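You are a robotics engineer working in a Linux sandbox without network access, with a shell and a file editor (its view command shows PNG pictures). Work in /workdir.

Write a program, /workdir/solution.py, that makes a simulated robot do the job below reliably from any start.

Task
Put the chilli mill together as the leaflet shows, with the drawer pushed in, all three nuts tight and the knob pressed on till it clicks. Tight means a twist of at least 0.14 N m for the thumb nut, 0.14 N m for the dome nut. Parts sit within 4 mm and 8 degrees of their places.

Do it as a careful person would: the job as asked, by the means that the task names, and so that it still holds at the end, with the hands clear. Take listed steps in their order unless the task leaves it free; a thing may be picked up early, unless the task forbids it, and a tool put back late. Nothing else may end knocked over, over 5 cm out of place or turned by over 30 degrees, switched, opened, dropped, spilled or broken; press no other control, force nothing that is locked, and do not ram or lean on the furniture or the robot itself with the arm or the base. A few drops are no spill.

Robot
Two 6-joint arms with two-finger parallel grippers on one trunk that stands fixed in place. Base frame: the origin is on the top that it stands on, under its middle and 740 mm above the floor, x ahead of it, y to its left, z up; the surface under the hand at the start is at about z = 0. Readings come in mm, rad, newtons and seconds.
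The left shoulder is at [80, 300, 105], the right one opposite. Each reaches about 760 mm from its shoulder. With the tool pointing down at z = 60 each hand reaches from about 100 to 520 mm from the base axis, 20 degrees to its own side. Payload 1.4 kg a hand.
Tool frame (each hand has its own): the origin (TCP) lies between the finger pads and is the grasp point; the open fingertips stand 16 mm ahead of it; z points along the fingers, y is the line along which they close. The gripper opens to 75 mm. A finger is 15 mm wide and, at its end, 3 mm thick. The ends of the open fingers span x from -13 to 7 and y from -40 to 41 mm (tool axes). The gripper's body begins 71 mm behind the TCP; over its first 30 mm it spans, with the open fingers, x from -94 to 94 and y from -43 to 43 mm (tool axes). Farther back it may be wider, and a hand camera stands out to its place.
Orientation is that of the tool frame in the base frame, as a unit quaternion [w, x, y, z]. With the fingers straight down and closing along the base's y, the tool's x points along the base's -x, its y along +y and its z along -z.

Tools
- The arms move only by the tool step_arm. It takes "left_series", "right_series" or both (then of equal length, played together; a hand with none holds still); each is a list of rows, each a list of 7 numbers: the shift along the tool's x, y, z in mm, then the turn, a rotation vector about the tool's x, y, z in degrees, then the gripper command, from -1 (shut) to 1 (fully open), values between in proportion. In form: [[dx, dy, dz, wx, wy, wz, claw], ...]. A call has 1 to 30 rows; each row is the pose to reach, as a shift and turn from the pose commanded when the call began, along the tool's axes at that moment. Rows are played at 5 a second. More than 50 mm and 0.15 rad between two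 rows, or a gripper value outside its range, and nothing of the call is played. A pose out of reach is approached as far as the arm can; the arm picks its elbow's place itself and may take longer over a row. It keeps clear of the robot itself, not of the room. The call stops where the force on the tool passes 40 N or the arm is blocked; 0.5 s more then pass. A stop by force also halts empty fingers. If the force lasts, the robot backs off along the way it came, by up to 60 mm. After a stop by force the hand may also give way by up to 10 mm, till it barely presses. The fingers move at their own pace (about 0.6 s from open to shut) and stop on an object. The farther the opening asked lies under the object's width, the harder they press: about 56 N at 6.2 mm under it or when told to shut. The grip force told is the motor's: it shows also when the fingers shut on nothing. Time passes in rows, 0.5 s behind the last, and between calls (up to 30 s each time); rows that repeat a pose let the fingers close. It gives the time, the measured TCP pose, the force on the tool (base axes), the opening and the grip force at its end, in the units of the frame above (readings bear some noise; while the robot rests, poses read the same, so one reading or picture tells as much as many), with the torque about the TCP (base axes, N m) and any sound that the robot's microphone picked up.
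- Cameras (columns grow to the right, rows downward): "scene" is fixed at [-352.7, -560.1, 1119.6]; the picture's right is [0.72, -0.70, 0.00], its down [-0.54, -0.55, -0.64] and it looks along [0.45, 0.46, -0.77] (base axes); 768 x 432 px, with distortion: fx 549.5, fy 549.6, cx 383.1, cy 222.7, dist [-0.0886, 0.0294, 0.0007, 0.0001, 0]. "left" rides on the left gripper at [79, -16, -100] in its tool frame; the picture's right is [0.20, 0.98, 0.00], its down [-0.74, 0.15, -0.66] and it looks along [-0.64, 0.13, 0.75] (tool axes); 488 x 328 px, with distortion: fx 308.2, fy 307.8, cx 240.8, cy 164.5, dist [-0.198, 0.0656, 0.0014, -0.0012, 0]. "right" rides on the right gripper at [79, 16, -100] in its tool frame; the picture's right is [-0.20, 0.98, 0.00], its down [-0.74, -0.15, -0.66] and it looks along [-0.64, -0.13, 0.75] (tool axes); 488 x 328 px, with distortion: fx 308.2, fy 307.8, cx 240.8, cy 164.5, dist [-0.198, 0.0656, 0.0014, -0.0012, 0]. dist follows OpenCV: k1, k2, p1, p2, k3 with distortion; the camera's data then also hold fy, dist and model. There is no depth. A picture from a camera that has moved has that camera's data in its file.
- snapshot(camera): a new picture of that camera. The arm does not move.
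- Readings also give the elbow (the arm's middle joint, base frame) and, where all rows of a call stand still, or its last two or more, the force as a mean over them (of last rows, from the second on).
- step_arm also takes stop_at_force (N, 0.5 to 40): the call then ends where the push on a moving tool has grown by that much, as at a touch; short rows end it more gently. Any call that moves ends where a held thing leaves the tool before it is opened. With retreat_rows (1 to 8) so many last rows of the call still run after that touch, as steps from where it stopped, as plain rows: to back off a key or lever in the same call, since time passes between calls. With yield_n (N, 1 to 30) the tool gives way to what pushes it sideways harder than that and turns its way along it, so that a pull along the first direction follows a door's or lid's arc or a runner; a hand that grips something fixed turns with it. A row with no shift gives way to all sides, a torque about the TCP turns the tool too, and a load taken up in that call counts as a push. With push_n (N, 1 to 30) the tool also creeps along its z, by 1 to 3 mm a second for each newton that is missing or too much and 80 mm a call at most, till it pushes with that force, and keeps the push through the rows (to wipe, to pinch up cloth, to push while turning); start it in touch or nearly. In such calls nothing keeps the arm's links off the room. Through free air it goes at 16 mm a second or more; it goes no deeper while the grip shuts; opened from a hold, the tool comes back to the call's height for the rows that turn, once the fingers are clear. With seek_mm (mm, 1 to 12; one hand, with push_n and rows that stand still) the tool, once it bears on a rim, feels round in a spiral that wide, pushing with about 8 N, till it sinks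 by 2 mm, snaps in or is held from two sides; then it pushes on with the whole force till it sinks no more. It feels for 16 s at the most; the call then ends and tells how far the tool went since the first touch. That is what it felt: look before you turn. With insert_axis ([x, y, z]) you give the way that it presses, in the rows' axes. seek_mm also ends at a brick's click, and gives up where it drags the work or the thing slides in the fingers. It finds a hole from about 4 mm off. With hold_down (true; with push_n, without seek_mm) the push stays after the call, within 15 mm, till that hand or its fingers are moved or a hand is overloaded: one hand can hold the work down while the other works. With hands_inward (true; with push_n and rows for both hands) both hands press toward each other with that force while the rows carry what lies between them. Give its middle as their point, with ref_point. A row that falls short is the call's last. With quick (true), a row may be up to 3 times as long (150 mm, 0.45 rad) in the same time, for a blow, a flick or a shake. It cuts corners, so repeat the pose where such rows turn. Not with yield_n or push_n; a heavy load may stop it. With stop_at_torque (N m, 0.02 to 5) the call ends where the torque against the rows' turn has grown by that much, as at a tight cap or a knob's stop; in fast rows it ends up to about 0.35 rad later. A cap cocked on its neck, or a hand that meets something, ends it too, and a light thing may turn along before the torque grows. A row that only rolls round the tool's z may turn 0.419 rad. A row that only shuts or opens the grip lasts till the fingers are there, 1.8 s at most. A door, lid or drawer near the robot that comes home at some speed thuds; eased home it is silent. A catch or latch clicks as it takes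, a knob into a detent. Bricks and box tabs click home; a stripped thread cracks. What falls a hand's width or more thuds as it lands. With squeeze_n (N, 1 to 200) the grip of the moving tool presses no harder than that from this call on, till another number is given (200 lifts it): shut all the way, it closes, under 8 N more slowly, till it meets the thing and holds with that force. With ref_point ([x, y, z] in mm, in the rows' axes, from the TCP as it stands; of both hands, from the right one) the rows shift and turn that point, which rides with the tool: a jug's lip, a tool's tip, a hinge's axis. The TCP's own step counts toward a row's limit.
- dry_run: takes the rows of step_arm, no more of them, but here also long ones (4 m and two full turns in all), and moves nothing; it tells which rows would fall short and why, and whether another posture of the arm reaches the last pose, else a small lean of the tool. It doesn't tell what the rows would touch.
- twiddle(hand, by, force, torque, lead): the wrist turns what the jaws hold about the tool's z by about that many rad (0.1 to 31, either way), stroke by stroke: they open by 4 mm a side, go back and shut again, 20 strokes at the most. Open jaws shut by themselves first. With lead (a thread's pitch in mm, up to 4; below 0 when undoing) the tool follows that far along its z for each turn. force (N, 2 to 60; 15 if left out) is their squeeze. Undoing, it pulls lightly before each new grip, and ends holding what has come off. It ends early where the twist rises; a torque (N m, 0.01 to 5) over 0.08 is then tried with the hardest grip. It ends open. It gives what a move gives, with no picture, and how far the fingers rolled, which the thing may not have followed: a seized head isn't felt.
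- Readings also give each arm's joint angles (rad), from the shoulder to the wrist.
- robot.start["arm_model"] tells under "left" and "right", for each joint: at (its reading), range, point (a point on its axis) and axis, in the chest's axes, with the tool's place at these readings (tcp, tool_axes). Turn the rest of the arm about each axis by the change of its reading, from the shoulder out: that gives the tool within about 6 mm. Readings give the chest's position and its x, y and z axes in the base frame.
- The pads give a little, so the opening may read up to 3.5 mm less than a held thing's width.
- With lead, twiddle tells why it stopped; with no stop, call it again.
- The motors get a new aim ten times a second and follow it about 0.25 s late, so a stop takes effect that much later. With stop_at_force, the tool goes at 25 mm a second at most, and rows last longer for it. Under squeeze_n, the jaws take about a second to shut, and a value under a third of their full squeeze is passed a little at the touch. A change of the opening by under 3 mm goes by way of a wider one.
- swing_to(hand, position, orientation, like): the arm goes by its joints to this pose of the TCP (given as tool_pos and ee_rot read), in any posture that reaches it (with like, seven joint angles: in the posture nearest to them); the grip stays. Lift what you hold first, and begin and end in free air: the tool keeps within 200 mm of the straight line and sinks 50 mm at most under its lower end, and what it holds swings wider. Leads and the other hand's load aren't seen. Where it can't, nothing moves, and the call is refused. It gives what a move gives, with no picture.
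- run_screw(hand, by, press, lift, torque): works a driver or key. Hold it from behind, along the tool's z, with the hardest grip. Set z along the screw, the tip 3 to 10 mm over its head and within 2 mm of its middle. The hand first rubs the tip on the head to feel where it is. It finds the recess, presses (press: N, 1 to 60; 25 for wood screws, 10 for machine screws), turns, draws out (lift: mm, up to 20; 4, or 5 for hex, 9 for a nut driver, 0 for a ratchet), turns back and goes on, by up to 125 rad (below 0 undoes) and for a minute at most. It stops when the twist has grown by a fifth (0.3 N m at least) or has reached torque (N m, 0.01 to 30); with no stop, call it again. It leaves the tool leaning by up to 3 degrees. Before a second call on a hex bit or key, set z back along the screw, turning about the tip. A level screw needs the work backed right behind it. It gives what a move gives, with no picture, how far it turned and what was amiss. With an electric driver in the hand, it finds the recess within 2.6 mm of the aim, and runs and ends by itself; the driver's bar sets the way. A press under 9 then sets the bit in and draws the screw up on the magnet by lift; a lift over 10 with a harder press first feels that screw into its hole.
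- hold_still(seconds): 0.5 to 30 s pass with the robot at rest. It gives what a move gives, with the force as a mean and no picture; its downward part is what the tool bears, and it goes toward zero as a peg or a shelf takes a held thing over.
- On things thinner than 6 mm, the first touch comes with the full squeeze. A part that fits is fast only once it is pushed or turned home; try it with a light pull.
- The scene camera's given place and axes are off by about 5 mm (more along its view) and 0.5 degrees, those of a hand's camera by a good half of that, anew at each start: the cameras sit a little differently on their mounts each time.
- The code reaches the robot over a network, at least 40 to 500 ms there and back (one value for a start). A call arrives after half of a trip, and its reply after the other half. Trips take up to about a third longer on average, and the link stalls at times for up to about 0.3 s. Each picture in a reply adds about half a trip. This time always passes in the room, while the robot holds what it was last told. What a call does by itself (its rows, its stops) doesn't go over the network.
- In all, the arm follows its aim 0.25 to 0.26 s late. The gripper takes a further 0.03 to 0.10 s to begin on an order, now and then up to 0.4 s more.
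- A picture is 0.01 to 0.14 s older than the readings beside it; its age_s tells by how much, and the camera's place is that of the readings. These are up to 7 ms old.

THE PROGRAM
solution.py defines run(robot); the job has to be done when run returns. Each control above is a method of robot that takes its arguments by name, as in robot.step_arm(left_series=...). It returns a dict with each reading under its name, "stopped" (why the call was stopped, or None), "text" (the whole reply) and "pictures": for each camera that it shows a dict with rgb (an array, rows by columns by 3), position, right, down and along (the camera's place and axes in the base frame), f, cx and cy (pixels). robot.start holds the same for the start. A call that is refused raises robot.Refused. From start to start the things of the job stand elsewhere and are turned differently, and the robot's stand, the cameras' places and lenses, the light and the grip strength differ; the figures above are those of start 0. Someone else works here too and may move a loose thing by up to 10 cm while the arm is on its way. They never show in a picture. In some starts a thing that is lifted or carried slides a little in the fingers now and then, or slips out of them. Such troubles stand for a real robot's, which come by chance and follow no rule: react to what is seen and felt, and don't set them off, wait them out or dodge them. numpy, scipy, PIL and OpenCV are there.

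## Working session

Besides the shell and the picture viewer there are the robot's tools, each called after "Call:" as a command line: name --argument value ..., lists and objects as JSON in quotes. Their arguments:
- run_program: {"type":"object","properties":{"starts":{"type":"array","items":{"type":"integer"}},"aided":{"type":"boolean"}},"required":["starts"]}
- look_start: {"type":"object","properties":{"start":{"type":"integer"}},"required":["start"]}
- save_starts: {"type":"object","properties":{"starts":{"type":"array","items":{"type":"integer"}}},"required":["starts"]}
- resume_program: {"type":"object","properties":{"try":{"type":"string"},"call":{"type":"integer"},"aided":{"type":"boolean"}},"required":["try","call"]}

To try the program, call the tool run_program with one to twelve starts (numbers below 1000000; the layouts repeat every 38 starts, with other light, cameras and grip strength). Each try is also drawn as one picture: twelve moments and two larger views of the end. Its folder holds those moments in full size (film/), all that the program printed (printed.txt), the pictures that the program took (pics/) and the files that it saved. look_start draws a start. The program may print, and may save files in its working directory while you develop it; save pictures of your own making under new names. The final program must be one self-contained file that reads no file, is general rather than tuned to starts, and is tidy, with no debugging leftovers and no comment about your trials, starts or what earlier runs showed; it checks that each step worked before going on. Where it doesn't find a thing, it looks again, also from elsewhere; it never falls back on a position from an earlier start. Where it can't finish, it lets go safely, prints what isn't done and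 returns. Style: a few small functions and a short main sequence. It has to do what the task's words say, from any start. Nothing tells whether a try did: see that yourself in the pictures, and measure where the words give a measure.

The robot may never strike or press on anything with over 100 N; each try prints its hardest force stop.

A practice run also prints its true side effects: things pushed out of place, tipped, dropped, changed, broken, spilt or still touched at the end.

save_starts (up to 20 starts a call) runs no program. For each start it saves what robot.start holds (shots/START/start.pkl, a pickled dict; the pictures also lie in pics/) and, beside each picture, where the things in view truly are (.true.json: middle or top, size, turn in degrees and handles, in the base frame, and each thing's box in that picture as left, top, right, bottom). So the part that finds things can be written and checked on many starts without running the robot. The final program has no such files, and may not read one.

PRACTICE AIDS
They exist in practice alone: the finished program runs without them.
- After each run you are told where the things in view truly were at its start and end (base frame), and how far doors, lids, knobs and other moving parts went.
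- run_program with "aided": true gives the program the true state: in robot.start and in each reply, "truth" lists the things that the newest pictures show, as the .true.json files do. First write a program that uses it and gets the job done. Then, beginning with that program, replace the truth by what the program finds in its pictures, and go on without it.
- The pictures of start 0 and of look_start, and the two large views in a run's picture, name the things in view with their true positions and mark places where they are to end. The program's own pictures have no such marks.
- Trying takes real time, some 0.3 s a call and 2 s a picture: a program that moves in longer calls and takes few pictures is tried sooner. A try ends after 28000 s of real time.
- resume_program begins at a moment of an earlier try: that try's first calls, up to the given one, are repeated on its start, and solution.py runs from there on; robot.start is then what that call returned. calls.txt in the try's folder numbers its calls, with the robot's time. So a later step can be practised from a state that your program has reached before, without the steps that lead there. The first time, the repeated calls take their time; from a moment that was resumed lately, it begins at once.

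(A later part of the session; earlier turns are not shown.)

Call:
run_program --starts '[40,42,43,47,48,50,54,59,62,65,66,71]' --aided true

```text
start 40: the program ran to its end; ended at 1382 s after 752 calls; force stops 0; side effects: none; picture: runs/020_start40/film.png
truly, at the start (base frame, mm): mill drawer middle [251.0, 361.0, 31.0], turned 146.0 degrees; burr spindle middle [395.0, 155.0, 71.0], turned -90.0 degrees; burr ring middle [476.0, -4.0, 19.0], turned -162.0 degrees; mill hopper middle [402.0, -289.0, 39.0], turned -103.0 degrees; hopper lid middle [433.0, 277.0, 21.0], turned -7.0 degrees; spacer ring middle [170.0, 251.0, 14.0], turned -100.0 degrees; mill crank middle [294.0, -123.0, 23.0], turned 18.0 degrees; thumb nut middle [203.0, 56.0, 18.0], turned -167.0 degrees; thumb nut middle [491.0, -154.0, 18.0], turned 8.0 degrees; dome nut middle [208.0, -303.0, 20.0], turned -158.0 degrees; crank knob middle [297.0, -207.0, 28.0], turned 51.0 degrees; yellow drumette middle [270.0, -499.0, 19.0], turned -2.0 degrees; oblong dish middle [270.0, -500.0, 6.0], turned 180.0 degrees; mill case middle [310.0, 10.0, 59.0], turned -90.0 degrees; white prep board middle [335.0, 10.0, 5.0], turned -90.0 degrees; red drumette middle [270.0, -562.0, 18.0], turned 176.0 degrees
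truly, at the end (base frame, mm): mill drawer middle [291.0, 11.0, 53.0], turned -90.0 degrees; mill hopper middle [316.0, 10.0, 119.0], turned -90.0 degrees; hopper lid middle [316.0, 10.0, 153.0], turned 0.0 degrees; spacer ring middle [316.0, 10.0, 169.0], turned 92.0 degrees; mill crank middle [315.0, -28.0, 188.0], turned -91.0 degrees; thumb nut middle [315.0, 76.0, 102.0], turned 69.0 degrees; thumb nut middle [315.0, -56.0, 102.0], turned -38.0 degrees; dome nut middle [316.0, 10.0, 197.0], turned 33.0 degrees; crank knob middle [314.0, -68.0, 199.0], turned 112.0 degrees; yellow drumette middle [270.0, -499.0, 19.0], turned -2.0 degrees; brown drumette middle [270.0, -438.0, 18.0], turned -176.0 degrees; oblong dish middle [270.0, -500.0, 6.0], turned 180.0 degrees; red drumette middle [270.0, -562.0, 18.0], turned 176.0 degrees; dip tub middle [310.0, -700.0, 17.0], turned -90.0 degrees
0 drawer : the left arm was stopped on its way
8 crank : a place is out of reach for the left arm
the mill is put together
calls 751 sim 1382 real 3628 cpu 128

start 42: the program ran to its end; ended at 981 s after 539 calls; force stops 0; side effects: none; picture: runs/020_start42/film.png
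truly, at the start (base frame, mm): mill drawer middle [210.0, 434.0, 31.0], turned 62.0 degrees; burr spindle middle [395.0, 255.0, 71.0], turned -90.0 degrees; burr ring middle [125.0, 119.0, 9.0], turned 165.0 degrees; mill hopper middle [415.0, -95.0, 39.0], turned -56.0 degrees; hopper lid middle [450.0, 184.0, 21.0], turned -116.0 degrees; spacer ring middle [128.0, 227.0, 6.0], turned 56.0 degrees; mill crank middle [137.0, -180.0, 13.0], turned 114.0 degrees; thumb nut middle [269.0, -40.0, 18.0], turned 104.0 degrees; thumb nut middle [195.0, 94.0, 18.0], turned -23.0 degrees; dome nut middle [125.0, -10.0, 10.0], turned -137.0 degrees; crank knob middle [209.0, -214.0, 28.0], turned -61.0 degrees; brown drumette middle [270.0, -338.0, 18.0], turned -176.0 degrees; mill case middle [310.0, 110.0, 59.0], turned -90.0 degrees; yellow drumette middle [270.0, -399.0, 19.0], turned -2.0 degrees; oblong dish middle [270.0, -400.0, 6.0], turned 180.0 degrees; white prep board middle [335.0, 110.0, 5.0], turned -90.0 degrees
truly, at the end (base frame, mm): mill drawer middle [290.0, 111.0, 53.0], turned -90.0 degrees; burr spindle middle [315.0, 110.0, 137.0], turned -90.0 degrees; mill hopper middle [316.0, 110.0, 119.0], turned -90.0 degrees; hopper lid middle [315.0, 110.0, 153.0], turned -112.0 degrees; spacer ring middle [128.0, 227.0, 6.0], turned 56.0 degrees; mill crank middle [137.0, -180.0, 13.0], turned 114.0 degrees; thumb nut middle [315.0, 44.0, 102.0], turned -105.0 degrees; thumb nut middle [315.0, 176.0, 102.0], turned -166.0 degrees; dome nut middle [125.0, -10.0, 10.0], turned -137.0 degrees; crank knob middle [209.0, -214.0, 28.0], turned -61.0 degrees; mill case middle [310.0, 110.0, 59.0], turned -90.0 degrees; white prep board middle [335.0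, 110.0, 5.0], turned -90.0 degrees; yellow drumette middle [270.0, -399.0, 19.0], turned -2.0 degrees; red drumette middle [270.0, -462.0, 18.0], turned 176.0 degrees; oblong dish middle [270.0, -400.0, 6.0], turned 180.0 degrees; brown drumette middle [270.0, -338.0, 18.0], turned -176.0 degrees
7 spacer ring : a place is out of reach for the left arm
7 spacer ring : a place is out of reach for the left arm
7 spacer ring : a place is out of reach for the left arm
7 spacer ring : a place is out of reach for the left arm
7 spacer ring : no grip on the spacer ring leads to its place
7 spacer ring : no grip on the spacer ring leads to its place
7 spacer ring : no grip on the spacer ring leads to its place
7 spacer ring : no grip on the spacer ring leads to its place
make_room : a place is out of reach for the left arm
not done: spacer ring, crank, dome nut, knob
calls 538 sim 981 real 2483 cpu 209

start 43: the program ran to its end; ended at 1668 s after 820 calls; force stops 0; side effects: none; picture: runs/020_start43/film.png
truly, at the start (base frame, mm): mill drawer middle [420.0, 200.0, 31.0], turned 0.0 degrees; burr spindle middle [395.0, 105.0, 71.0], turned -90.0 degrees; burr ring middle [149.0, -70.0, 9.0], turned 70.0 degrees; mill hopper middle [424.0, -325.0, 39.0], turned 36.0 degrees; hopper lid middle [434.0, -98.0, 21.0], turned 69.0 degrees; spacer ring middle [169.0, 152.0, 13.0], turned -47.0 degrees; mill crank middle [130.0, 11.0, 13.0], turned -143.0 degrees; thumb nut middle [260.0, -282.0, 18.0], turned -60.0 degrees; thumb nut middle [299.0, -430.0, 10.0], turned 30.0 degrees; dome nut middle [150.0, -222.0, 10.0], turned -125.0 degrees; crank knob middle [163.0, -147.0, 18.0], turned 65.0 degrees; mill case middle [310.0, -40.0,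 59.0], turned -90.0 degrees; white prep board middle [335.0, -40.0, 5.0], turned -90.0 degrees; oblong dish middle [270.0, -550.0, 6.0], turned 180.0 degrees; leaflet middle [615.0, -40.0, 133.0], turned -90.0 degrees; red drumette middle [270.0, -612.0, 18.0], turned 176.0 degrees
truly, at the end (base frame, mm): mill drawer middle [291.0, -41.0, 53.0], turned -90.0 degrees; mill hopper middle [316.0, -40.0, 119.0], turned 89.0 degrees; hopper lid middle [316.0, -41.0, 153.0], turned 90.0 degrees; spacer ring middle [316.0, -41.0, 168.0], turned 79.0 degrees; mill crank middle [314.0, -79.0, 188.0], turned -92.0 degrees; thumb nut middle [315.0, 26.0, 102.0], turned -59.0 degrees; thumb nut middle [315.0, -106.0, 102.0], turned 66.0 degrees; dome nut middle [316.0, -41.0, 197.0], turned 129.0 degrees; crank knob middle [313.0, -119.0, 199.0], turned -56.0 degrees; brown drumette middle [270.0, -488.0, 18.0], turned -176.0 degrees; yellow drumette middle [270.0, -549.0, 19.0], turned -2.0 degrees; oblong dish middle [270.0, -550.0, 6.0], turned 180.0 degrees; red drumette middle [270.0, -612.0, 18.0], turned 176.0 degrees; dip tub middle [310.0, -750.0, 17.0], turned -90.0 degrees
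7 spacer ring : a place is out of reach for the right arm
8 crank : the left arm does not get to its place
8 crank : the left arm does not get to its place
9 dome nut : a place is out of reach for the left arm
9 dome nut : a place is out of reach for the left arm
9 dome nut : a place is out of reach for the left arm
the mill is put together
calls 820 sim 1668 real 4043 cpu 127

start 47: the program ran to its end; ended at 2035 s after 936 calls; force stops 1, the hardest at 40 N; side effects: none; picture: runs/020_start47/film.png
truly, at the start (base frame, mm): mill drawer middle [396.0, 268.0, 31.0], turned 5.0 degrees; burr spindle middle [395.0, 155.0, 71.0], turned -90.0 degrees; burr ring middle [159.0, 241.0, 15.0], turned 129.0 degrees; mill hopper middle [433.0, -300.0, 39.0], turned -2.0 degrees; hopper lid middle [454.0, -19.0, 21.0], turned -153.0 degrees; spacer ring middle [323.0, 246.0, 16.0], turned -171.0 degrees; mill crank middle [331.0, -171.0, 23.0], turned -101.0 degrees; thumb nut middle [159.0, -194.0, 8.0], turned -110.0 degrees; thumb nut middle [217.0, -313.0, 18.0], turned 108.0 degrees; dome nut middle [130.0, -45.0, 10.0], turned 29.0 degrees; crank knob middle [430.0, -149.0, 28.0], turned -64.0 degrees; yellow drumette middle [270.0, -499.0, 19.0], turned -2.0 degrees; oblong dish middle [270.0, -500.0, 6.0], turned 180.0 degrees; mill case middle [310.0, 10.0, 59.0], turned -90.0 degrees; white prep board middle [335.0, 10.0, 5.0], turned -90.0 degrees; red drumette middle [270.0, -562.0, 18.0], turned 176.0 degrees
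truly, at the end (base frame, mm): mill drawer middle [291.0, 10.0, 53.0], turned -90.0 degrees; mill hopper middle [316.0, 10.0, 119.0], turned 90.0 degrees; hopper lid middle [316.0, 10.0, 153.0], turned -149.0 degrees; spacer ring middle [317.0, 10.0, 169.0], turned -166.0 degrees; mill crank middle [312.0, -28.0, 188.0], turned -97.0 degrees; dome nut middle [316.0, 9.0, 197.0], turned -150.0 degrees; mill case middle [311.0, 10.0, 59.0], turned -90.0 degrees; white prep board middle [335.0, 10.0, 5.0], turned -90.0 degrees; leaflet middle [611.0, -4.0, 133.0], turned -90.0 degrees
2 burr ring : a place is out of reach for the right arm
2 burr ring : a place is out of reach for the right arm
2 burr ring : the left arm does not get to its place
2 burr ring : a place is out of reach for the right arm
8 crank : the right arm was stopped on its way
8 crank : the right arm does not get to its place
8 crank : the right arm does not get to its place
OVER TIME
calls 936 sim 2035 real 4798 cpu 584

start 48: the program ran to its end; ended at 2159 s after 931 calls; force stops 0; side effects: none; picture: runs/020_start48/film.png
truly, at the start (base frame, mm): mill drawer middle [243.0, 469.0, 31.0], turned 123.0 degrees; burr spindle middle [395.0, 255.0, 71.0], turned -90.0 degrees; burr ring middle [177.0, 215.0, 19.0], turned 143.0 degrees; mill hopper middle [185.0, -144.0, 39.0], turned -142.0 degrees; hopper lid middle [403.0, 367.0, 21.0], turned 37.0 degrees; spacer ring middle [344.0, 283.0, 16.0], turned 29.0 degrees; mill crank middle [441.0, 101.0, 23.0], turned -55.0 degrees; thumb nut middle [476.0, -141.0, 18.0], turned 143.0 degrees; thumb nut middle [469.0, -28.0, 18.0], turned -2.0 degrees; dome nut middle [126.0, 117.0, 10.0], turned -47.0 degrees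; crank knob middle [284.0, -269.0, 28.0], turned 143.0 degrees; brown drumette middle [270.0, -338.0, 18.0], turned -176.0 degrees; mill case middle [310.0, 110.0, 59.0], turned -90.0 degrees; yellow drumette middle [270.0, -399.0, 19.0], turned -2.0 degrees; oblong dish middle [270.0, -400.0, 6.0], turned 180.0 degrees; white prep board middle [335.0, 110.0, 5.0], turned -90.0 degrees
truly, at the end (base frame, mm): mill hopper middle [316.0, 110.0, 119.0], turned -90.0 degrees; hopper lid middle [316.0, 110.0, 153.0], turned 30.0 degrees; spacer ring middle [316.0, 110.0, 169.0], turned -53.0 degrees; mill crank middle [316.0, 72.0, 188.0], turned -90.0 degrees; thumb nut middle [315.0, 44.0, 102.0], turned 76.0 degrees; thumb nut middle [315.0, 176.0, 102.0], turned 126.0 degrees; dome nut middle [316.0, 110.0, 197.0], turned -155.0 degrees; crank knob middle [284.0, -269.0, 28.0], turned 143.0 degrees; mill case middle [310.0, 110.0, 59.0], turned -90.0 degrees; white prep board middle [335.0, 110.0, 5.0], turned -90.0 degrees; leaflet middle [617.0, 126.0, 133.0], turned -89.0 degrees; brown drumette middle [270.0, -338.0, 18.0], turned -176.0 degrees
2 burr ring : the right arm does not get to its place
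inspect : the spindle is not on its seat
1 spindle : the spindle is not found
1 spindle : the left arm does not get to its place
OVER TIME
calls 931 sim 2158 real 4976 cpu 346

start 50: the program ran to its end; ended at 1553 s after 855 calls; force stops 0; side effects: none; picture: runs/020_start50/film.png
truly, at the start (base frame, mm): mill drawer middle [420.0, 198.0, 31.0], turned 25.0 degrees; burr spindle middle [395.0, 55.0, 71.0], turned -90.0 degrees; burr ring middle [190.0, -144.0, 19.0], turned -144.0 degrees; mill hopper middle [391.0, -399.0, 39.0], turned 179.0 degrees; hopper lid middle [170.0, 232.0, 19.0], turned -82.0 degrees; spacer ring middle [202.0, 29.0, 16.0], turned 127.0 degrees; mill crank middle [192.0, -240.0, 23.0], turned 116.0 degrees; thumb nut middle [126.0, -201.0, 8.0], turned -164.0 degrees; thumb nut middle [422.0, -337.0, 18.0], turned 107.0 degrees; crank knob middle [447.0, -118.0, 28.0], turned 67.0 degrees; mill case middle [310.0, -90.0, 59.0], turned -90.0 degrees; white prep board middle [335.0, -90.0, 5.0], turned -90.0 degrees; leaflet middle [620.0, -103.0, 133.0], turned -89.0 degrees; oblong dish middle [270.0, -600.0, 6.0], turned 180.0 degrees; red drumette middle [270.0, -662.0, 18.0], turned 176.0 degrees
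truly, at the end (base frame, mm): mill drawer middle [291.0, -90.0, 53.0], turned -90.0 degrees; burr spindle middle [315.0, -90.0, 137.0], turned 92.0 degrees; burr ring middle [315.0, -90.0, 91.0], turned -180.0 degrees; mill hopper middle [316.0, -90.0, 119.0], turned -90.0 degrees; hopper lid middle [169.0, 232.0, 19.0], turned -81.0 degrees; spacer ring middle [202.0, 29.0, 16.0], turned 127.0 degrees; mill crank middle [192.0, -240.0, 23.0], turned 116.0 degrees; thumb nut middle [126.0, -201.0, 8.0], turned -164.0 degrees; thumb nut middle [315.0, -24.0, 102.0], turned 30.0 degrees; dome nut middle [187.0, -411.0, 20.0], turned -167.0 degrees; crank knob middle [447.0, -118.0, 28.0], turned 67.0 degrees; brown drumette middle [270.0, -538.0, 18.0], turned -176.0 degrees; yellow drumette middle [270.0, -599.0, 19.0], turned -2.0 degrees; oblong dish middle [270.0, -600.0, 6.0], turned 180.0 degrees; red drumette middle [270.0, -662.0, 18.0], turned 176.0 degrees; mill case middle [310.0, -90.0, 59.0], turned -90.0 degrees
2 burr ring : the burr ring does not go down
2 burr ring : the burr ring does not go down
inspect : the spindle is not on its seat
1 spindle : the spindle is not found
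1 spindle : the right arm does not get to its place
5 thumb nut : a place is out of reach for the left arm
5 thumb nut : the right arm does not get to its place
5 thumb nut : a place is out of reach for the left arm
5 thumb nut : there is no free way for the left arm
5 thumb nut : there is no free way for the left arm
5 thumb nut : there is no free way for the left arm
5 thumb nut : the right arm does not get to its place
5 thumb nut : a place is out of reach for the left arm
not done: thumb nut, lid, spacer ring, crank, dome nut, knob
calls 855 sim 1553 real 3254 cpu 287

start 54: the program ran to its end; ended at 1653 s after 949 calls; force stops 0; side effects: none; picture: runs/020_start54/film.png
truly, at the start (base frame, mm): mill drawer middle [255.0, 287.0, 31.0], turned -6.0 degrees; burr spindle middle [395.0, 55.0, 71.0], turned -90.0 degrees; burr ring middle [358.0, 223.0, 19.0], turned 118.0 degrees; mill hopper middle [346.0, -233.0, 39.0], turned 1.0 degrees; hopper lid middle [151.0, -101.0, 15.0], turned 46.0 degrees; spacer ring middle [276.0, 66.0, 16.0], turned -171.0 degrees; mill crank middle [202.0, -375.0, 23.0], turned 147.0 degrees; thumb nut middle [477.0, -215.0, 18.0], turned -85.0 degrees; thumb nut middle [479.0, -273.0, 18.0], turned -33.0 degrees; dome nut middle [158.0, -276.0, 10.0], turned -17.0 degrees; crank knob middle [290.0, -304.0, 28.0], turned -165.0 degrees; mill case middle [310.0, -90.0, 59.0], turned -90.0 degrees; white prep board middle [335.0, -90.0, 5.0], turned -90.0 degrees; leaflet middle [615.0, -91.0, 133.0], turned -91.0 degrees; brown drumette middle [270.0, -538.0, 18.0], turned -176.0 degrees; yellow drumette middle [270.0, -599.0, 19.0], turned -2.0 degrees
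truly, at the end (base frame, mm): mill drawer middle [290.0, -91.0, 53.0], turned -90.0 degrees; burr spindle middle [316.0, -90.0, 137.0], turned -99.0 degrees; mill hopper middle [316.0, -90.0, 119.0], turned -90.0 degrees; hopper lid middle [316.0, -90.0, 153.0], turned 59.0 degrees; spacer ring middle [316.0, -90.0, 169.0], turned -163.0 degrees; mill crank middle [314.0, -128.0, 188.0], turned -94.0 degrees; thumb nut middle [316.0, -24.0, 102.0], turned 112.0 degrees; thumb nut middle [315.0, -156.0, 102.0], turned -79.0 degrees; dome nut middle [316.0, -90.0, 197.0], turned 166.0 degrees; crank knob middle [311.0, -168.0, 199.0], turned 167.0 degrees; brown drumette middle [270.0, -538.0, 18.0], turned -176.0 degrees; yellow drumette middle [270.0, -599.0, 19.0], turned -2.0 degrees; oblong dish middle [270.0, -600.0, 6.0], turned 180.0 degrees; red drumette middle [270.0, -662.0, 18.0], turned 176.0 degrees; dip tub middle [310.0, -800.0, 17.0], turned -90.0 degrees; mill case middle [310.0, -90.0, 59.0], turned -90.0 degrees
2 burr ring : the burr ring does not go down
2 burr ring : the burr ring does not go down
3 hopper : the right arm was stopped on its way
the mill is put together
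calls 949 sim 1653 real 4225 cpu 185

start 59: the program ran to its end; ended at 1472 s after 772 calls; force stops 0; side effects: none; picture: runs/020_start59/film.png
truly, at the start (base frame, mm): mill drawer middle [316.0, 459.0, 31.0], turned 135.0 degrees; burr spindle middle [395.0, 255.0, 71.0], turned -90.0 degrees; burr ring middle [181.0, 192.0, 19.0], turned 43.0 degrees; mill hopper middle [413.0, -202.0, 39.0], turned 104.0 degrees; hopper lid middle [343.0, 322.0, 21.0], turned -11.0 degrees; mill crank middle [149.0, 61.0, 13.0], turned 71.0 degrees; thumb nut middle [121.0, -32.0, 8.0], turned -122.0 degrees; thumb nut middle [280.0, -176.0, 18.0], turned -84.0 degrees; dome nut middle [208.0, 43.0, 20.0], turned -75.0 degrees; crank knob middle [217.0, -175.0, 28.0], turned 21.0 degrees; brown drumette middle [270.0, -338.0, 18.0], turned -176.0 degrees; mill case middle [310.0, 110.0, 59.0], turned -90.0 degrees; yellow drumette middle [270.0, -399.0, 19.0], turned -2.0 degrees; oblong dish middle [270.0, -400.0, 6.0], turned 180.0 degrees; white prep board middle [335.0, 110.0, 5.0], turned -90.0 degrees; dip tub middle [310.0, -600.0, 17.0], turned -90.0 degrees
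truly, at the end (base frame, mm): mill drawer middle [290.0, 110.0, 53.0], turned -90.0 degrees; mill hopper middle [316.0, 111.0, 119.0], turned 90.0 degrees; hopper lid middle [316.0, 111.0, 153.0], turned -3.0 degrees; spacer ring middle [316.0, 111.0, 169.0], turned -135.0 degrees; mill crank middle [314.0, 72.0, 188.0], turned -92.0 degrees; thumb nut middle [315.0, 176.0, 102.0], turned 118.0 degrees; thumb nut middle [316.0, 44.0, 102.0], turned 144.0 degrees; dome nut middle [316.0, 110.0, 197.0], turned 87.0 degrees; crank knob middle [313.0, 32.0, 199.0], turned 61.0 degrees; yellow drumette middle [270.0, -399.0, 19.0], turned -2.0 degrees; red drumette middle [270.0, -462.0, 18.0], turned 176.0 degrees; oblong dish middle [270.0, -400.0, 6.0], turned 180.0 degrees; brown drumette middle [270.0, -338.0, 18.0], turned -176.0 degrees; dip tub middle [310.0, -600.0, 17.0], turned -90.0 degrees; mill case middle [310.0, 110.0, 59.0], turned -90.0 degrees
4 thumb nut : the left arm does not get to its place
8 crank : the left arm was stopped on its way
10 knob : the left arm does not get to its place
the mill is put together
calls 772 sim 1471 real 3984 cpu 125

start 62: the program ran to its end; ended at 1392 s after 777 calls; force stops 0; side effects: none; picture: runs/020_start62/film.png
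truly, at the start (base frame, mm): mill drawer middle [288.0, 444.0, 31.0], turned -49.0 degrees; burr spindle middle [395.0, 205.0, 71.0], turned -90.0 degrees; burr ring middle [443.0, 285.0, 19.0], turned 77.0 degrees; mill hopper middle [468.0, -45.0, 39.0], turned -93.0 degrees; hopper lid middle [370.0, 302.0, 21.0], turned -173.0 degrees; spacer ring middle [245.0, 189.0, 16.0], turned -125.0 degrees; mill crank middle [321.0, -107.0, 23.0], turned -117.0 degrees; thumb nut middle [160.0, 204.0, 12.0], turned 91.0 degrees; thumb nut middle [348.0, -189.0, 18.0], turned -127.0 degrees; dome nut middle [141.0, -270.0, 10.0], turned 32.0 degrees; crank knob middle [178.0, 22.0, 28.0], turned 165.0 degrees; yellow drumette middle [270.0, -449.0, 19.0], turned -2.0 degrees; oblong dish middle [270.0, -450.0, 6.0], turned 180.0 degrees; mill case middle [310.0, 60.0, 59.0], turned -90.0 degrees; white prep board middle [335.0, 60.0, 5.0], turned -90.0 degrees; red drumette middle [270.0, -512.0, 18.0], turned 176.0 degrees
truly, at the end (base frame, mm): mill drawer middle [291.0, 61.0, 53.0], turned -90.0 degrees; burr spindle middle [316.0, 60.0, 137.0], turned -147.0 degrees; mill hopper middle [316.0, 60.0, 119.0], turned -90.0 degrees; hopper lid middle [316.0, 60.0, 153.0], turned 179.0 degrees; spacer ring middle [316.0, 60.0, 169.0], turned -88.0 degrees; mill crank middle [317.0, 22.0, 185.0], turned -87.0 degrees; thumb nut middle [316.0, -6.0, 102.0], turned 173.0 degrees; thumb nut middle [316.0, 126.0, 102.0], turned 92.0 degrees; dome nut middle [135.0, -274.0, 10.0], turned 31.0 degrees; crank knob middle [264.0, 281.0, 28.0], turned 169.0 degrees; yellow drumette middle [270.0, -449.0, 19.0], turned -2.0 degrees; brown drumette middle [270.0, -388.0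, 18.0], turned -176.0 degrees; oblong dish middle [270.0, -450.0, 6.0], turned 180.0 degrees; red drumette middle [270.0, -512.0, 18.0], turned 176.0 degrees; dip tub middle [310.0, -650.0, 17.0], turned -90.0 degrees
5 thumb nut : the thumb nut is not in the fingers
5 thumb nut : the thumb nut is not in the fingers
9 dome nut : a place is out of reach for the left arm
9 dome nut : a place is out of reach for the right arm
9 dome nut : a place is out of reach for the right arm
9 dome nut : a place is out of reach for the right arm
9 dome nut : a place is out of reach for the right arm
9 dome nut : a place is out of reach for the right arm
9 dome nut : a place is out of reach for the left arm
9 dome nut : a place is out of reach for the left arm
not done: dome nut, knob
calls 774 sim 1392 real 3187 cpu 261

start 65: the program ran to its end; ended at 1422 s after 770 calls; force stops 0; side effects: none; picture: runs/020_start65/film.png
truly, at the start (base frame, mm): mill drawer middle [352.0, 777.0, 31.0], turned 130.0 degrees; burr ring middle [310.0, 619.0, 19.0], turned 90.0 degrees; mill hopper middle [265.0, 124.0, 39.0], turned -104.0 degrees; hopper lid middle [155.0, 449.0, 16.0], turned 149.0 degrees; spacer ring middle [435.0, 439.0, 16.0], turned -58.0 degrees; mill crank middle [137.0, 130.0, 18.0], turned 27.0 degrees; thumb nut middle [325.0, 282.0, 18.0], turned 177.0 degrees; thumb nut middle [361.0, 32.0, 18.0], turned -14.0 degrees; dome nut middle [456.0, 239.0, 20.0], turned 68.0 degrees; crank knob middle [450.0, 325.0, 28.0], turned 144.0 degrees; dip tub middle [310.0, -300.0, 17.0], turned -90.0 degrees; mill case middle [310.0, 410.0, 59.0], turned -90.0 degrees; red drumette middle [270.0, -162.0, 18.0], turned 176.0 degrees; white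 prep board middle [335.0, 410.0, 5.0], turned -90.0 degrees; yellow drumette middle [270.0, -99.0, 19.0], turned -2.0 degrees; oblong dish middle [270.0, -100.0, 6.0], turned 180.0 degrees
truly, at the end (base frame, mm): mill drawer middle [290.0, 411.0, 53.0], turned -90.0 degrees; mill hopper middle [315.0, 409.0, 119.0], turned -90.0 degrees; hopper lid middle [316.0, 408.0, 153.0], turned 150.0 degrees; spacer ring middle [316.0, 408.0, 168.0], turned -125.0 degrees; mill crank middle [314.0, 369.0, 187.0], turned -92.0 degrees; thumb nut middle [315.0, 344.0, 102.0], turned 32.0 degrees; thumb nut middle [315.0, 476.0, 102.0], turned -161.0 degrees; dome nut middle [315.0, 407.0, 197.0], turned -122.0 degrees; crank knob middle [313.0, 329.0, 197.0], turned 147.0 degrees; mill case middle [310.0, 410.0, 59.0], turned -90.0 degrees; white prep board middle [335.0, 410.0, 5.0], turned -90.0 degrees; leaflet middle [464.0, -480.0, 133.0], turned -90.0 degrees; red drumette middle [270.0, -162.0, 18.0], turned 176.0 degrees; yellow drumette middle [270.0, -99.0, 19.0], turned -2.0 degrees; oblong dish middle [270.0, -100.0, 6.0], turned 180.0 degrees
0 drawer : the left arm does not get to its place
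the mill is put together
calls 770 sim 1422 real 4021 cpu 119

start 66: the program ran to its end; ended at 1080 s after 604 calls; force stops 0; side effects: none; picture: runs/020_start66/film.png
truly, at the start (base frame, mm): mill drawer middle [167.0, 675.0, 30.0], turned 109.0 degrees; burr spindle middle [395.0, 655.0, 71.0], turned -90.0 degrees; burr ring middle [452.0, 643.0, 19.0], turned -149.0 degrees; mill hopper middle [420.0, 250.0, 39.0], turned -118.0 degrees; hopper lid middle [307.0, 668.0, 21.0], turned -166.0 degrees; spacer ring middle [178.0, 571.0, 16.0], turned 166.0 degrees; mill crank middle [154.0, 240.0, 13.0], turned 92.0 degrees; thumb nut middle [420.0, 425.0, 18.0], turned 79.0 degrees; thumb nut middle [306.0, 154.0, 18.0], turned -31.0 degrees; dome nut middle [245.0, 357.0, 20.0], turned 52.0 degrees; crank knob middle [312.0, 357.0, 28.0], turned 133.0 degrees; dip tub middle [310.0, -200.0, 17.0], turned -90.0 degrees; leaflet middle [464.0, -380.0, 133.0], turned -90.0 degrees; mill case middle [310.0, 510.0, 59.0], turned -90.0 degrees; white prep board middle [335.0, 510.0, 5.0], turned -90.0 degrees; red drumette middle [270.0, -62.0, 18.0], turned 176.0 degrees
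truly, at the end (base frame, mm): mill drawer middle [290.0, 510.0, 53.0], turned -90.0 degrees; burr spindle middle [315.0, 510.0, 137.0], turned -92.0 degrees; mill hopper middle [316.0, 509.0, 119.0], turned -90.0 degrees; hopper lid middle [315.0, 509.0, 153.0], turned -137.0 degrees; spacer ring middle [314.0, 509.0, 169.0], turned 168.0 degrees; mill crank middle [154.0, 240.0, 13.0], turned 92.0 degrees; thumb nut middle [315.0, 444.0, 102.0], turned -51.0 degrees; thumb nut middle [315.0, 576.0, 102.0], turned -169.0 degrees; dome nut middle [245.0, 357.0, 20.0], turned 52.0 degrees; crank knob middle [312.0, 357.0, 28.0], turned 133.0 degrees; dip tub middle [310.0, -200.0, 17.0], turned -90.0 degrees; leaflet middle [464.0, -380.0, 133.0], turned -90.0 degrees; mill case middle [310.0, 510.0, 59.0], turned -90.0 degrees; white prep board middle [335.0, 510.0, 5.0], turned -90.0 degrees; oblong dish middle [270.0, 0.0, 6.0], turned 180.0 degrees
3 hopper : the hopper is not in the fingers
6 lid : the left arm was stopped on its way
8 crank : no grip on the crank leads to its place
8 crank : no grip on the crank leads to its place
8 crank : no grip on the crank leads to its place
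8 crank : no grip on the crank leads to its place
8 crank : no grip on the crank leads to its place
8 crank : no grip on the crank leads to its place
8 crank : no grip on the crank leads to its place
8 crank : no grip on the crank leads to its place
not done: crank, dome nut, knob
calls 604 sim 1080 real 2662 cpu 111

start 71: the program ran to its end; ended at 2157 s after 824 calls; force stops 0; side effects: none; picture: runs/020_start71/film.png
truly, at the start (base frame, mm): mill drawer middle [354.0, 270.0, 31.0], turned 101.0 degrees; burr spindle middle [395.0, 55.0, 71.0], turned -90.0 degrees; burr ring middle [469.0, 7.0, 19.0], turned -66.0 degrees; mill hopper middle [281.0, -295.0, 39.0], turned 23.0 degrees; hopper lid middle [200.0, 68.0, 21.0], turned -146.0 degrees; spacer ring middle [194.0, 195.0, 16.0], turned -126.0 degrees; mill crank middle [139.0, -134.0, 13.0], turned 87.0 degrees; thumb nut middle [123.0, 55.0, 8.0], turned -145.0 degrees; thumb nut middle [470.0, -203.0, 18.0], turned 59.0 degrees; dome nut middle [293.0, -435.0, 20.0], turned 50.0 degrees; crank knob middle [462.0, -107.0, 28.0], turned 132.0 degrees; mill case middle [310.0, -90.0, 59.0], turned -90.0 degrees; white prep board middle [335.0, -90.0, 5.0], turned -90.0 degrees; leaflet middle [613.0, -157.0, 133.0], turned -90.0 degrees; oblong dish middle [270.0, -600.0, 6.0], turned 180.0 degrees; red drumette middle [270.0, -662.0, 18.0], turned 176.0 degrees
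truly, at the end (base frame, mm): mill drawer middle [291.0, -89.0, 53.0], turned -90.0 degrees; burr spindle middle [316.0, -90.0, 137.0], turned -152.0 degrees; burr ring middle [427.0, -55.0, 19.0], turned -30.0 degrees; mill hopper middle [281.0, -295.0, 39.0], turned 24.0 degrees; hopper lid middle [200.0, 68.0, 21.0], turned -146.0 degrees; spacer ring middle [194.0, 195.0, 16.0], turned -126.0 degrees; mill crank middle [423.0, -290.0, 23.0], turned -93.0 degrees; thumb nut middle [123.0, 55.0, 8.0], turned -145.0 degrees; thumb nut middle [470.0, -203.0, 18.0], turned 59.0 degrees; crank knob middle [462.0, -107.0, 28.0], turned 132.0 degrees; mill case middle [310.0, -90.0, 59.0], turned -90.0 degrees; white prep board middle [335.0, -90.0, 5.0], turned -90.0 degrees; leaflet middle [613.0, -157.0, 133.0], turned -90.0 degrees
2 burr ring : there is no free way for the left arm
2 burr ring : the left arm does not get to its place
inspect : the spindle is not on its seat
1 spindle : the spindle is not found
1 spindle : the spindle is not found
1 spindle : the right arm does not get to its place
1 spindle : the spindle is not in the fingers
1 spindle : the spindle is not found
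1 spindle : the spindle is not found
OVER TIME
calls 824 sim 2157 real 3744 cpu 794
```

```bash
cd /workdir/dev; ls; wc -l src/*; ls ../runs | tail -30; cat g.sh; cat cl.py; cat exp.py
```

```text
__pycache__
build.py
bundle.py
cal.py
cal0.py
cams.pkl
case.py
cl.py
ed.py
eng.py
exp.py
free.txt
g.sh
harness.py
kin.py
lint.py
mill.py
mont.py
o.sh
ov.py
p.py
parts.py
rec.py
replay.py
src
src_015
src_019
sv.py
sweeps.py
tab.py
truth.py
why.py
z.py
zc.py
zz.py
   70 src/10_geometry.py
  193 src/20_shapes.py
  183 src/30_vision.py
  322 src/40_arm.py
  236 src/50_plan.py
   90 src/60_find.py
  229 src/65_search.py
  164 src/70_handle.py
  333 src/80_fit.py
   57 src/90_main.py
 1877 total
017_start3
018_start14
018_start19
018_start21
018_start26
018_start4
019_start1
019_start13
019_start15
019_start20
019_start22
019_start27
019_start30
019_start31
019_start35
019_start37
019_start7
019_start9
020_start40
020_start42
020_start43
020_start47
020_start48
020_start50
020_start54
020_start59
020_start62
020_start65
020_start66
020_start71
#!/bin/bash
# g.sh RUN lo hi keep-pattern
f=$(ls -d /workdir/runs/${1/_/_start} | head -1)/out.txt
awk -v lo=$2 -v hi=$3 '{n=substr($1,2)+0} n>=lo&&n<=hi' $f | grep -E "${4:-.}" | sed -E 's/ [0-9]+s\]/]/; s/([0-9]\.[0-9])[0-9]/\1/g; s/\. /  /g; s/\.\]/]/g; s/ +/ /g; s/\[ /[/g; s/ \]/]/g' | cut -c1-${5:-170}
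"""cl.py run lo hi : raw calls"""
import sys; sys.path.insert(0,'/workdir/dev')
from replay import *
import pickle
def calls(r):
    L=[]
    with open(r+'/log.pkl','rb') as f:
        while True:
            try: e=pickle.load(f)
            except Exception: break
            if L: e[2].pop('pictures',None)
            L.append(e)
    return L
def pose(rep,s): return frame(Rotation.from_quat(np.roll(rep[s+'_ee_rot'],-1)).as_matrix(),rep[s+'_tool_pos'])
if __name__=='__main__':
  np.set_printoptions(precision=1)
  for spec in sys.argv[1:]:
    r,lo,hi=spec.split(':'); L=calls(rundir(r)); b=Bench(Fake(L[0][2])); cmd={s:pose(L[0][2],s) for s in ('left','right')}; print(r)
    for n,(name,k,rep,_) in enumerate(L[:int(hi)+1]):
        if name=='snapshot' or n==0: continue
        s=k.get('hand') or ('left' if 'left_series' in k else 'right'); a=b.arms[s=='right']
        if name=='swing_to': cmd[s]=frame(Rotation.from_quat(np.roll(k['orientation'],-1)).as_matrix(),k['position'])
        elif name=='step_arm': cmd[s]=cmd[s]@twist(k[s+'_series'][-1][:6])
        if n>=int(lo) and s+'_ee_rot' in rep:
            P=pose(rep,s); q=a.inverse(P); print(n,s[0],len(k.get(s+'_series',[])),'at',P[:3,3],'off',(P-cmd[s])[:3,3],((q-a.inverse(cmd[s]))*1000).round(0).astype(int),'F',np.array(rep[s+'_contact_force']),'w',rep[s+'_width'],'slack %.2f'%a.slack(q).min(),(rep['stopped'] or '')[:40])
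        if rep.get('stopped'): cmd[s]=pose(rep,s)
import harness as H; from harness import log,state
import traceback,time
H.trace('plan','approach')
from truth import *
TRUE={}
def tru(*names):
    return ' '.join('%s%s y%d t%d'%(t['name'].split()[-1],np.array(t['centre']),t['yaw'],t['tilt']) for t in H.R.last.get('truth',[]) if (not names or any(n in t['name'] for n in names)) and t['name'] in NAMES and (t['centre'][2]>65 or names and names[0] in t['name']))
def spy(name,after=None,before=None,quiet=False):
    f=getattr(mill,name)
    def g(*a,**k):
        if before: before(*a)
        q=H.QUIET[0]; H.QUIET[0]=q or quiet
        try: r=f(*a,**k)
        finally: H.QUIET[0]=q
        if after: after(r,*a)
        return r
    g.__name__=name; setattr(mill,name,g); mill.STEPS=tuple((g if s is f else s,seat) for s,seat in mill.STEPS)
def desc(p): return '%s %s lean %.0f'%(p.kind.name,p.middle.round(),lean(p.pose))
def recog(r,b,v,bare,*a):
    for p in b.loose: H.mark(v,v.edges([p],b.things())[:,0])
    for s in r: H.mark(v,s+np.random.randn(200,3)*2,0)
    log('recognise',len(r),'left; missing',[k.name for k in b.missing()])
spy('find_mill',lambda r,b: log('MILL',untwist(b.case.pose)),quiet=True)
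spy('recognise',recog,quiet=True)
spy('identify',lambda r,b,v,s,t: log('   identify',s.round(),t,'->',desc(r[0]),'%.2f'%r[1]) if r[1]>.4 else 0,quiet=True)
spy('close_look',before=lambda b,p,*a: log('close_look',p.round()))
spy('search',lambda r,b,d: log('SEARCHED',[desc(p) for p in b.loose],'missing',[k.name for k in b.missing()]))
spy('nut_height',lambda r,b,a,n,g: log('HEIGHT %.1f'%r,tru('nut','crank')))
spy('stroke',lambda r,a,t,w: log('   stroke T',np.array(r[a.side+'_wrist_torque']),'w',a.opening))
spy('best_stroke',lambda r,*a: log('best_stroke',r[0].side,len(r[1]),'tilt %.0f'%(180-lean(r[1][0]))))
spy('regard_load',lambda r,b,a: log('  load',a.load.kind.name,untwist(inv(b.case.pose)@a.load.pose),tru(a.load.kind.name.split()[-1],'spindle')))
spy('press',lambda r,a,F: log('press',F,r[a.side+'_contact_force']))
spy('release',lambda r,b,*a: log('RELEASED',r.kind.name,tru()))
spy('let_go',lambda r,b,a: log('let go',a.tool[:3,3]))
spy('confirm',lambda r,b,*a: log('CONFIRMED',r.kind.name))
spy('retrace',lambda r,b,*a: log('RETRACED',r.kind.name) if r else 0)
spy('track',lambda r,b,v,p,s: log('  NOT TRACKED',p.kind.name) if not r else 0)
LIMIT=[1e9]
def attempt(b,f,*a):
    name=f.__name__
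    if a and isinstance(a[0],Seat): i=[s for _,s in mill.STEPS].index(a[0]); name='%d %s'%(i,a[0].kind.name); H.save(str(i) if not os.path.exists('ck_%d.pkl'%i) else '%d_%d'%(i,H.R.n),b)
    if H.R.sim>LIMIT[0] and f.__name__!='make_room': raise Over
    log('STEP',name)
    try: f(b,*a); log('DONE',name); return True
    except Trouble as e:
        log('TROUBLE',e); print(name,':',e)
        try: mill.recover(b)
        except Trouble as e: log('TROUBLE in recover',e); print('recover:',e)
mill.attempt=attempt
import os
def main(robot,limit=1e9,ck=None,first=0,last=99):
    R=H.begin(robot); LIMIT[0]=limit
    try:
        if not ck: mill.STEPS=mill.STEPS[:last+1]; mill.run(R)
        else:
            b=H.restore(ck)
            for f,seat in mill.STEPS[first:last+1]:
                if not any(attempt(b,f,seat) or (attempt(b,mill.inspect,[s for _,s in mill.STEPS].index(seat)) and False) for _ in range(3)): break
            for a in b.arms: mill.make_room(b,a)
    except Over: print('OVER TIME')
    except Exception: log(traceback.format_exc()); print(traceback.format_exc()[-600:])
    finally: H.end()
```

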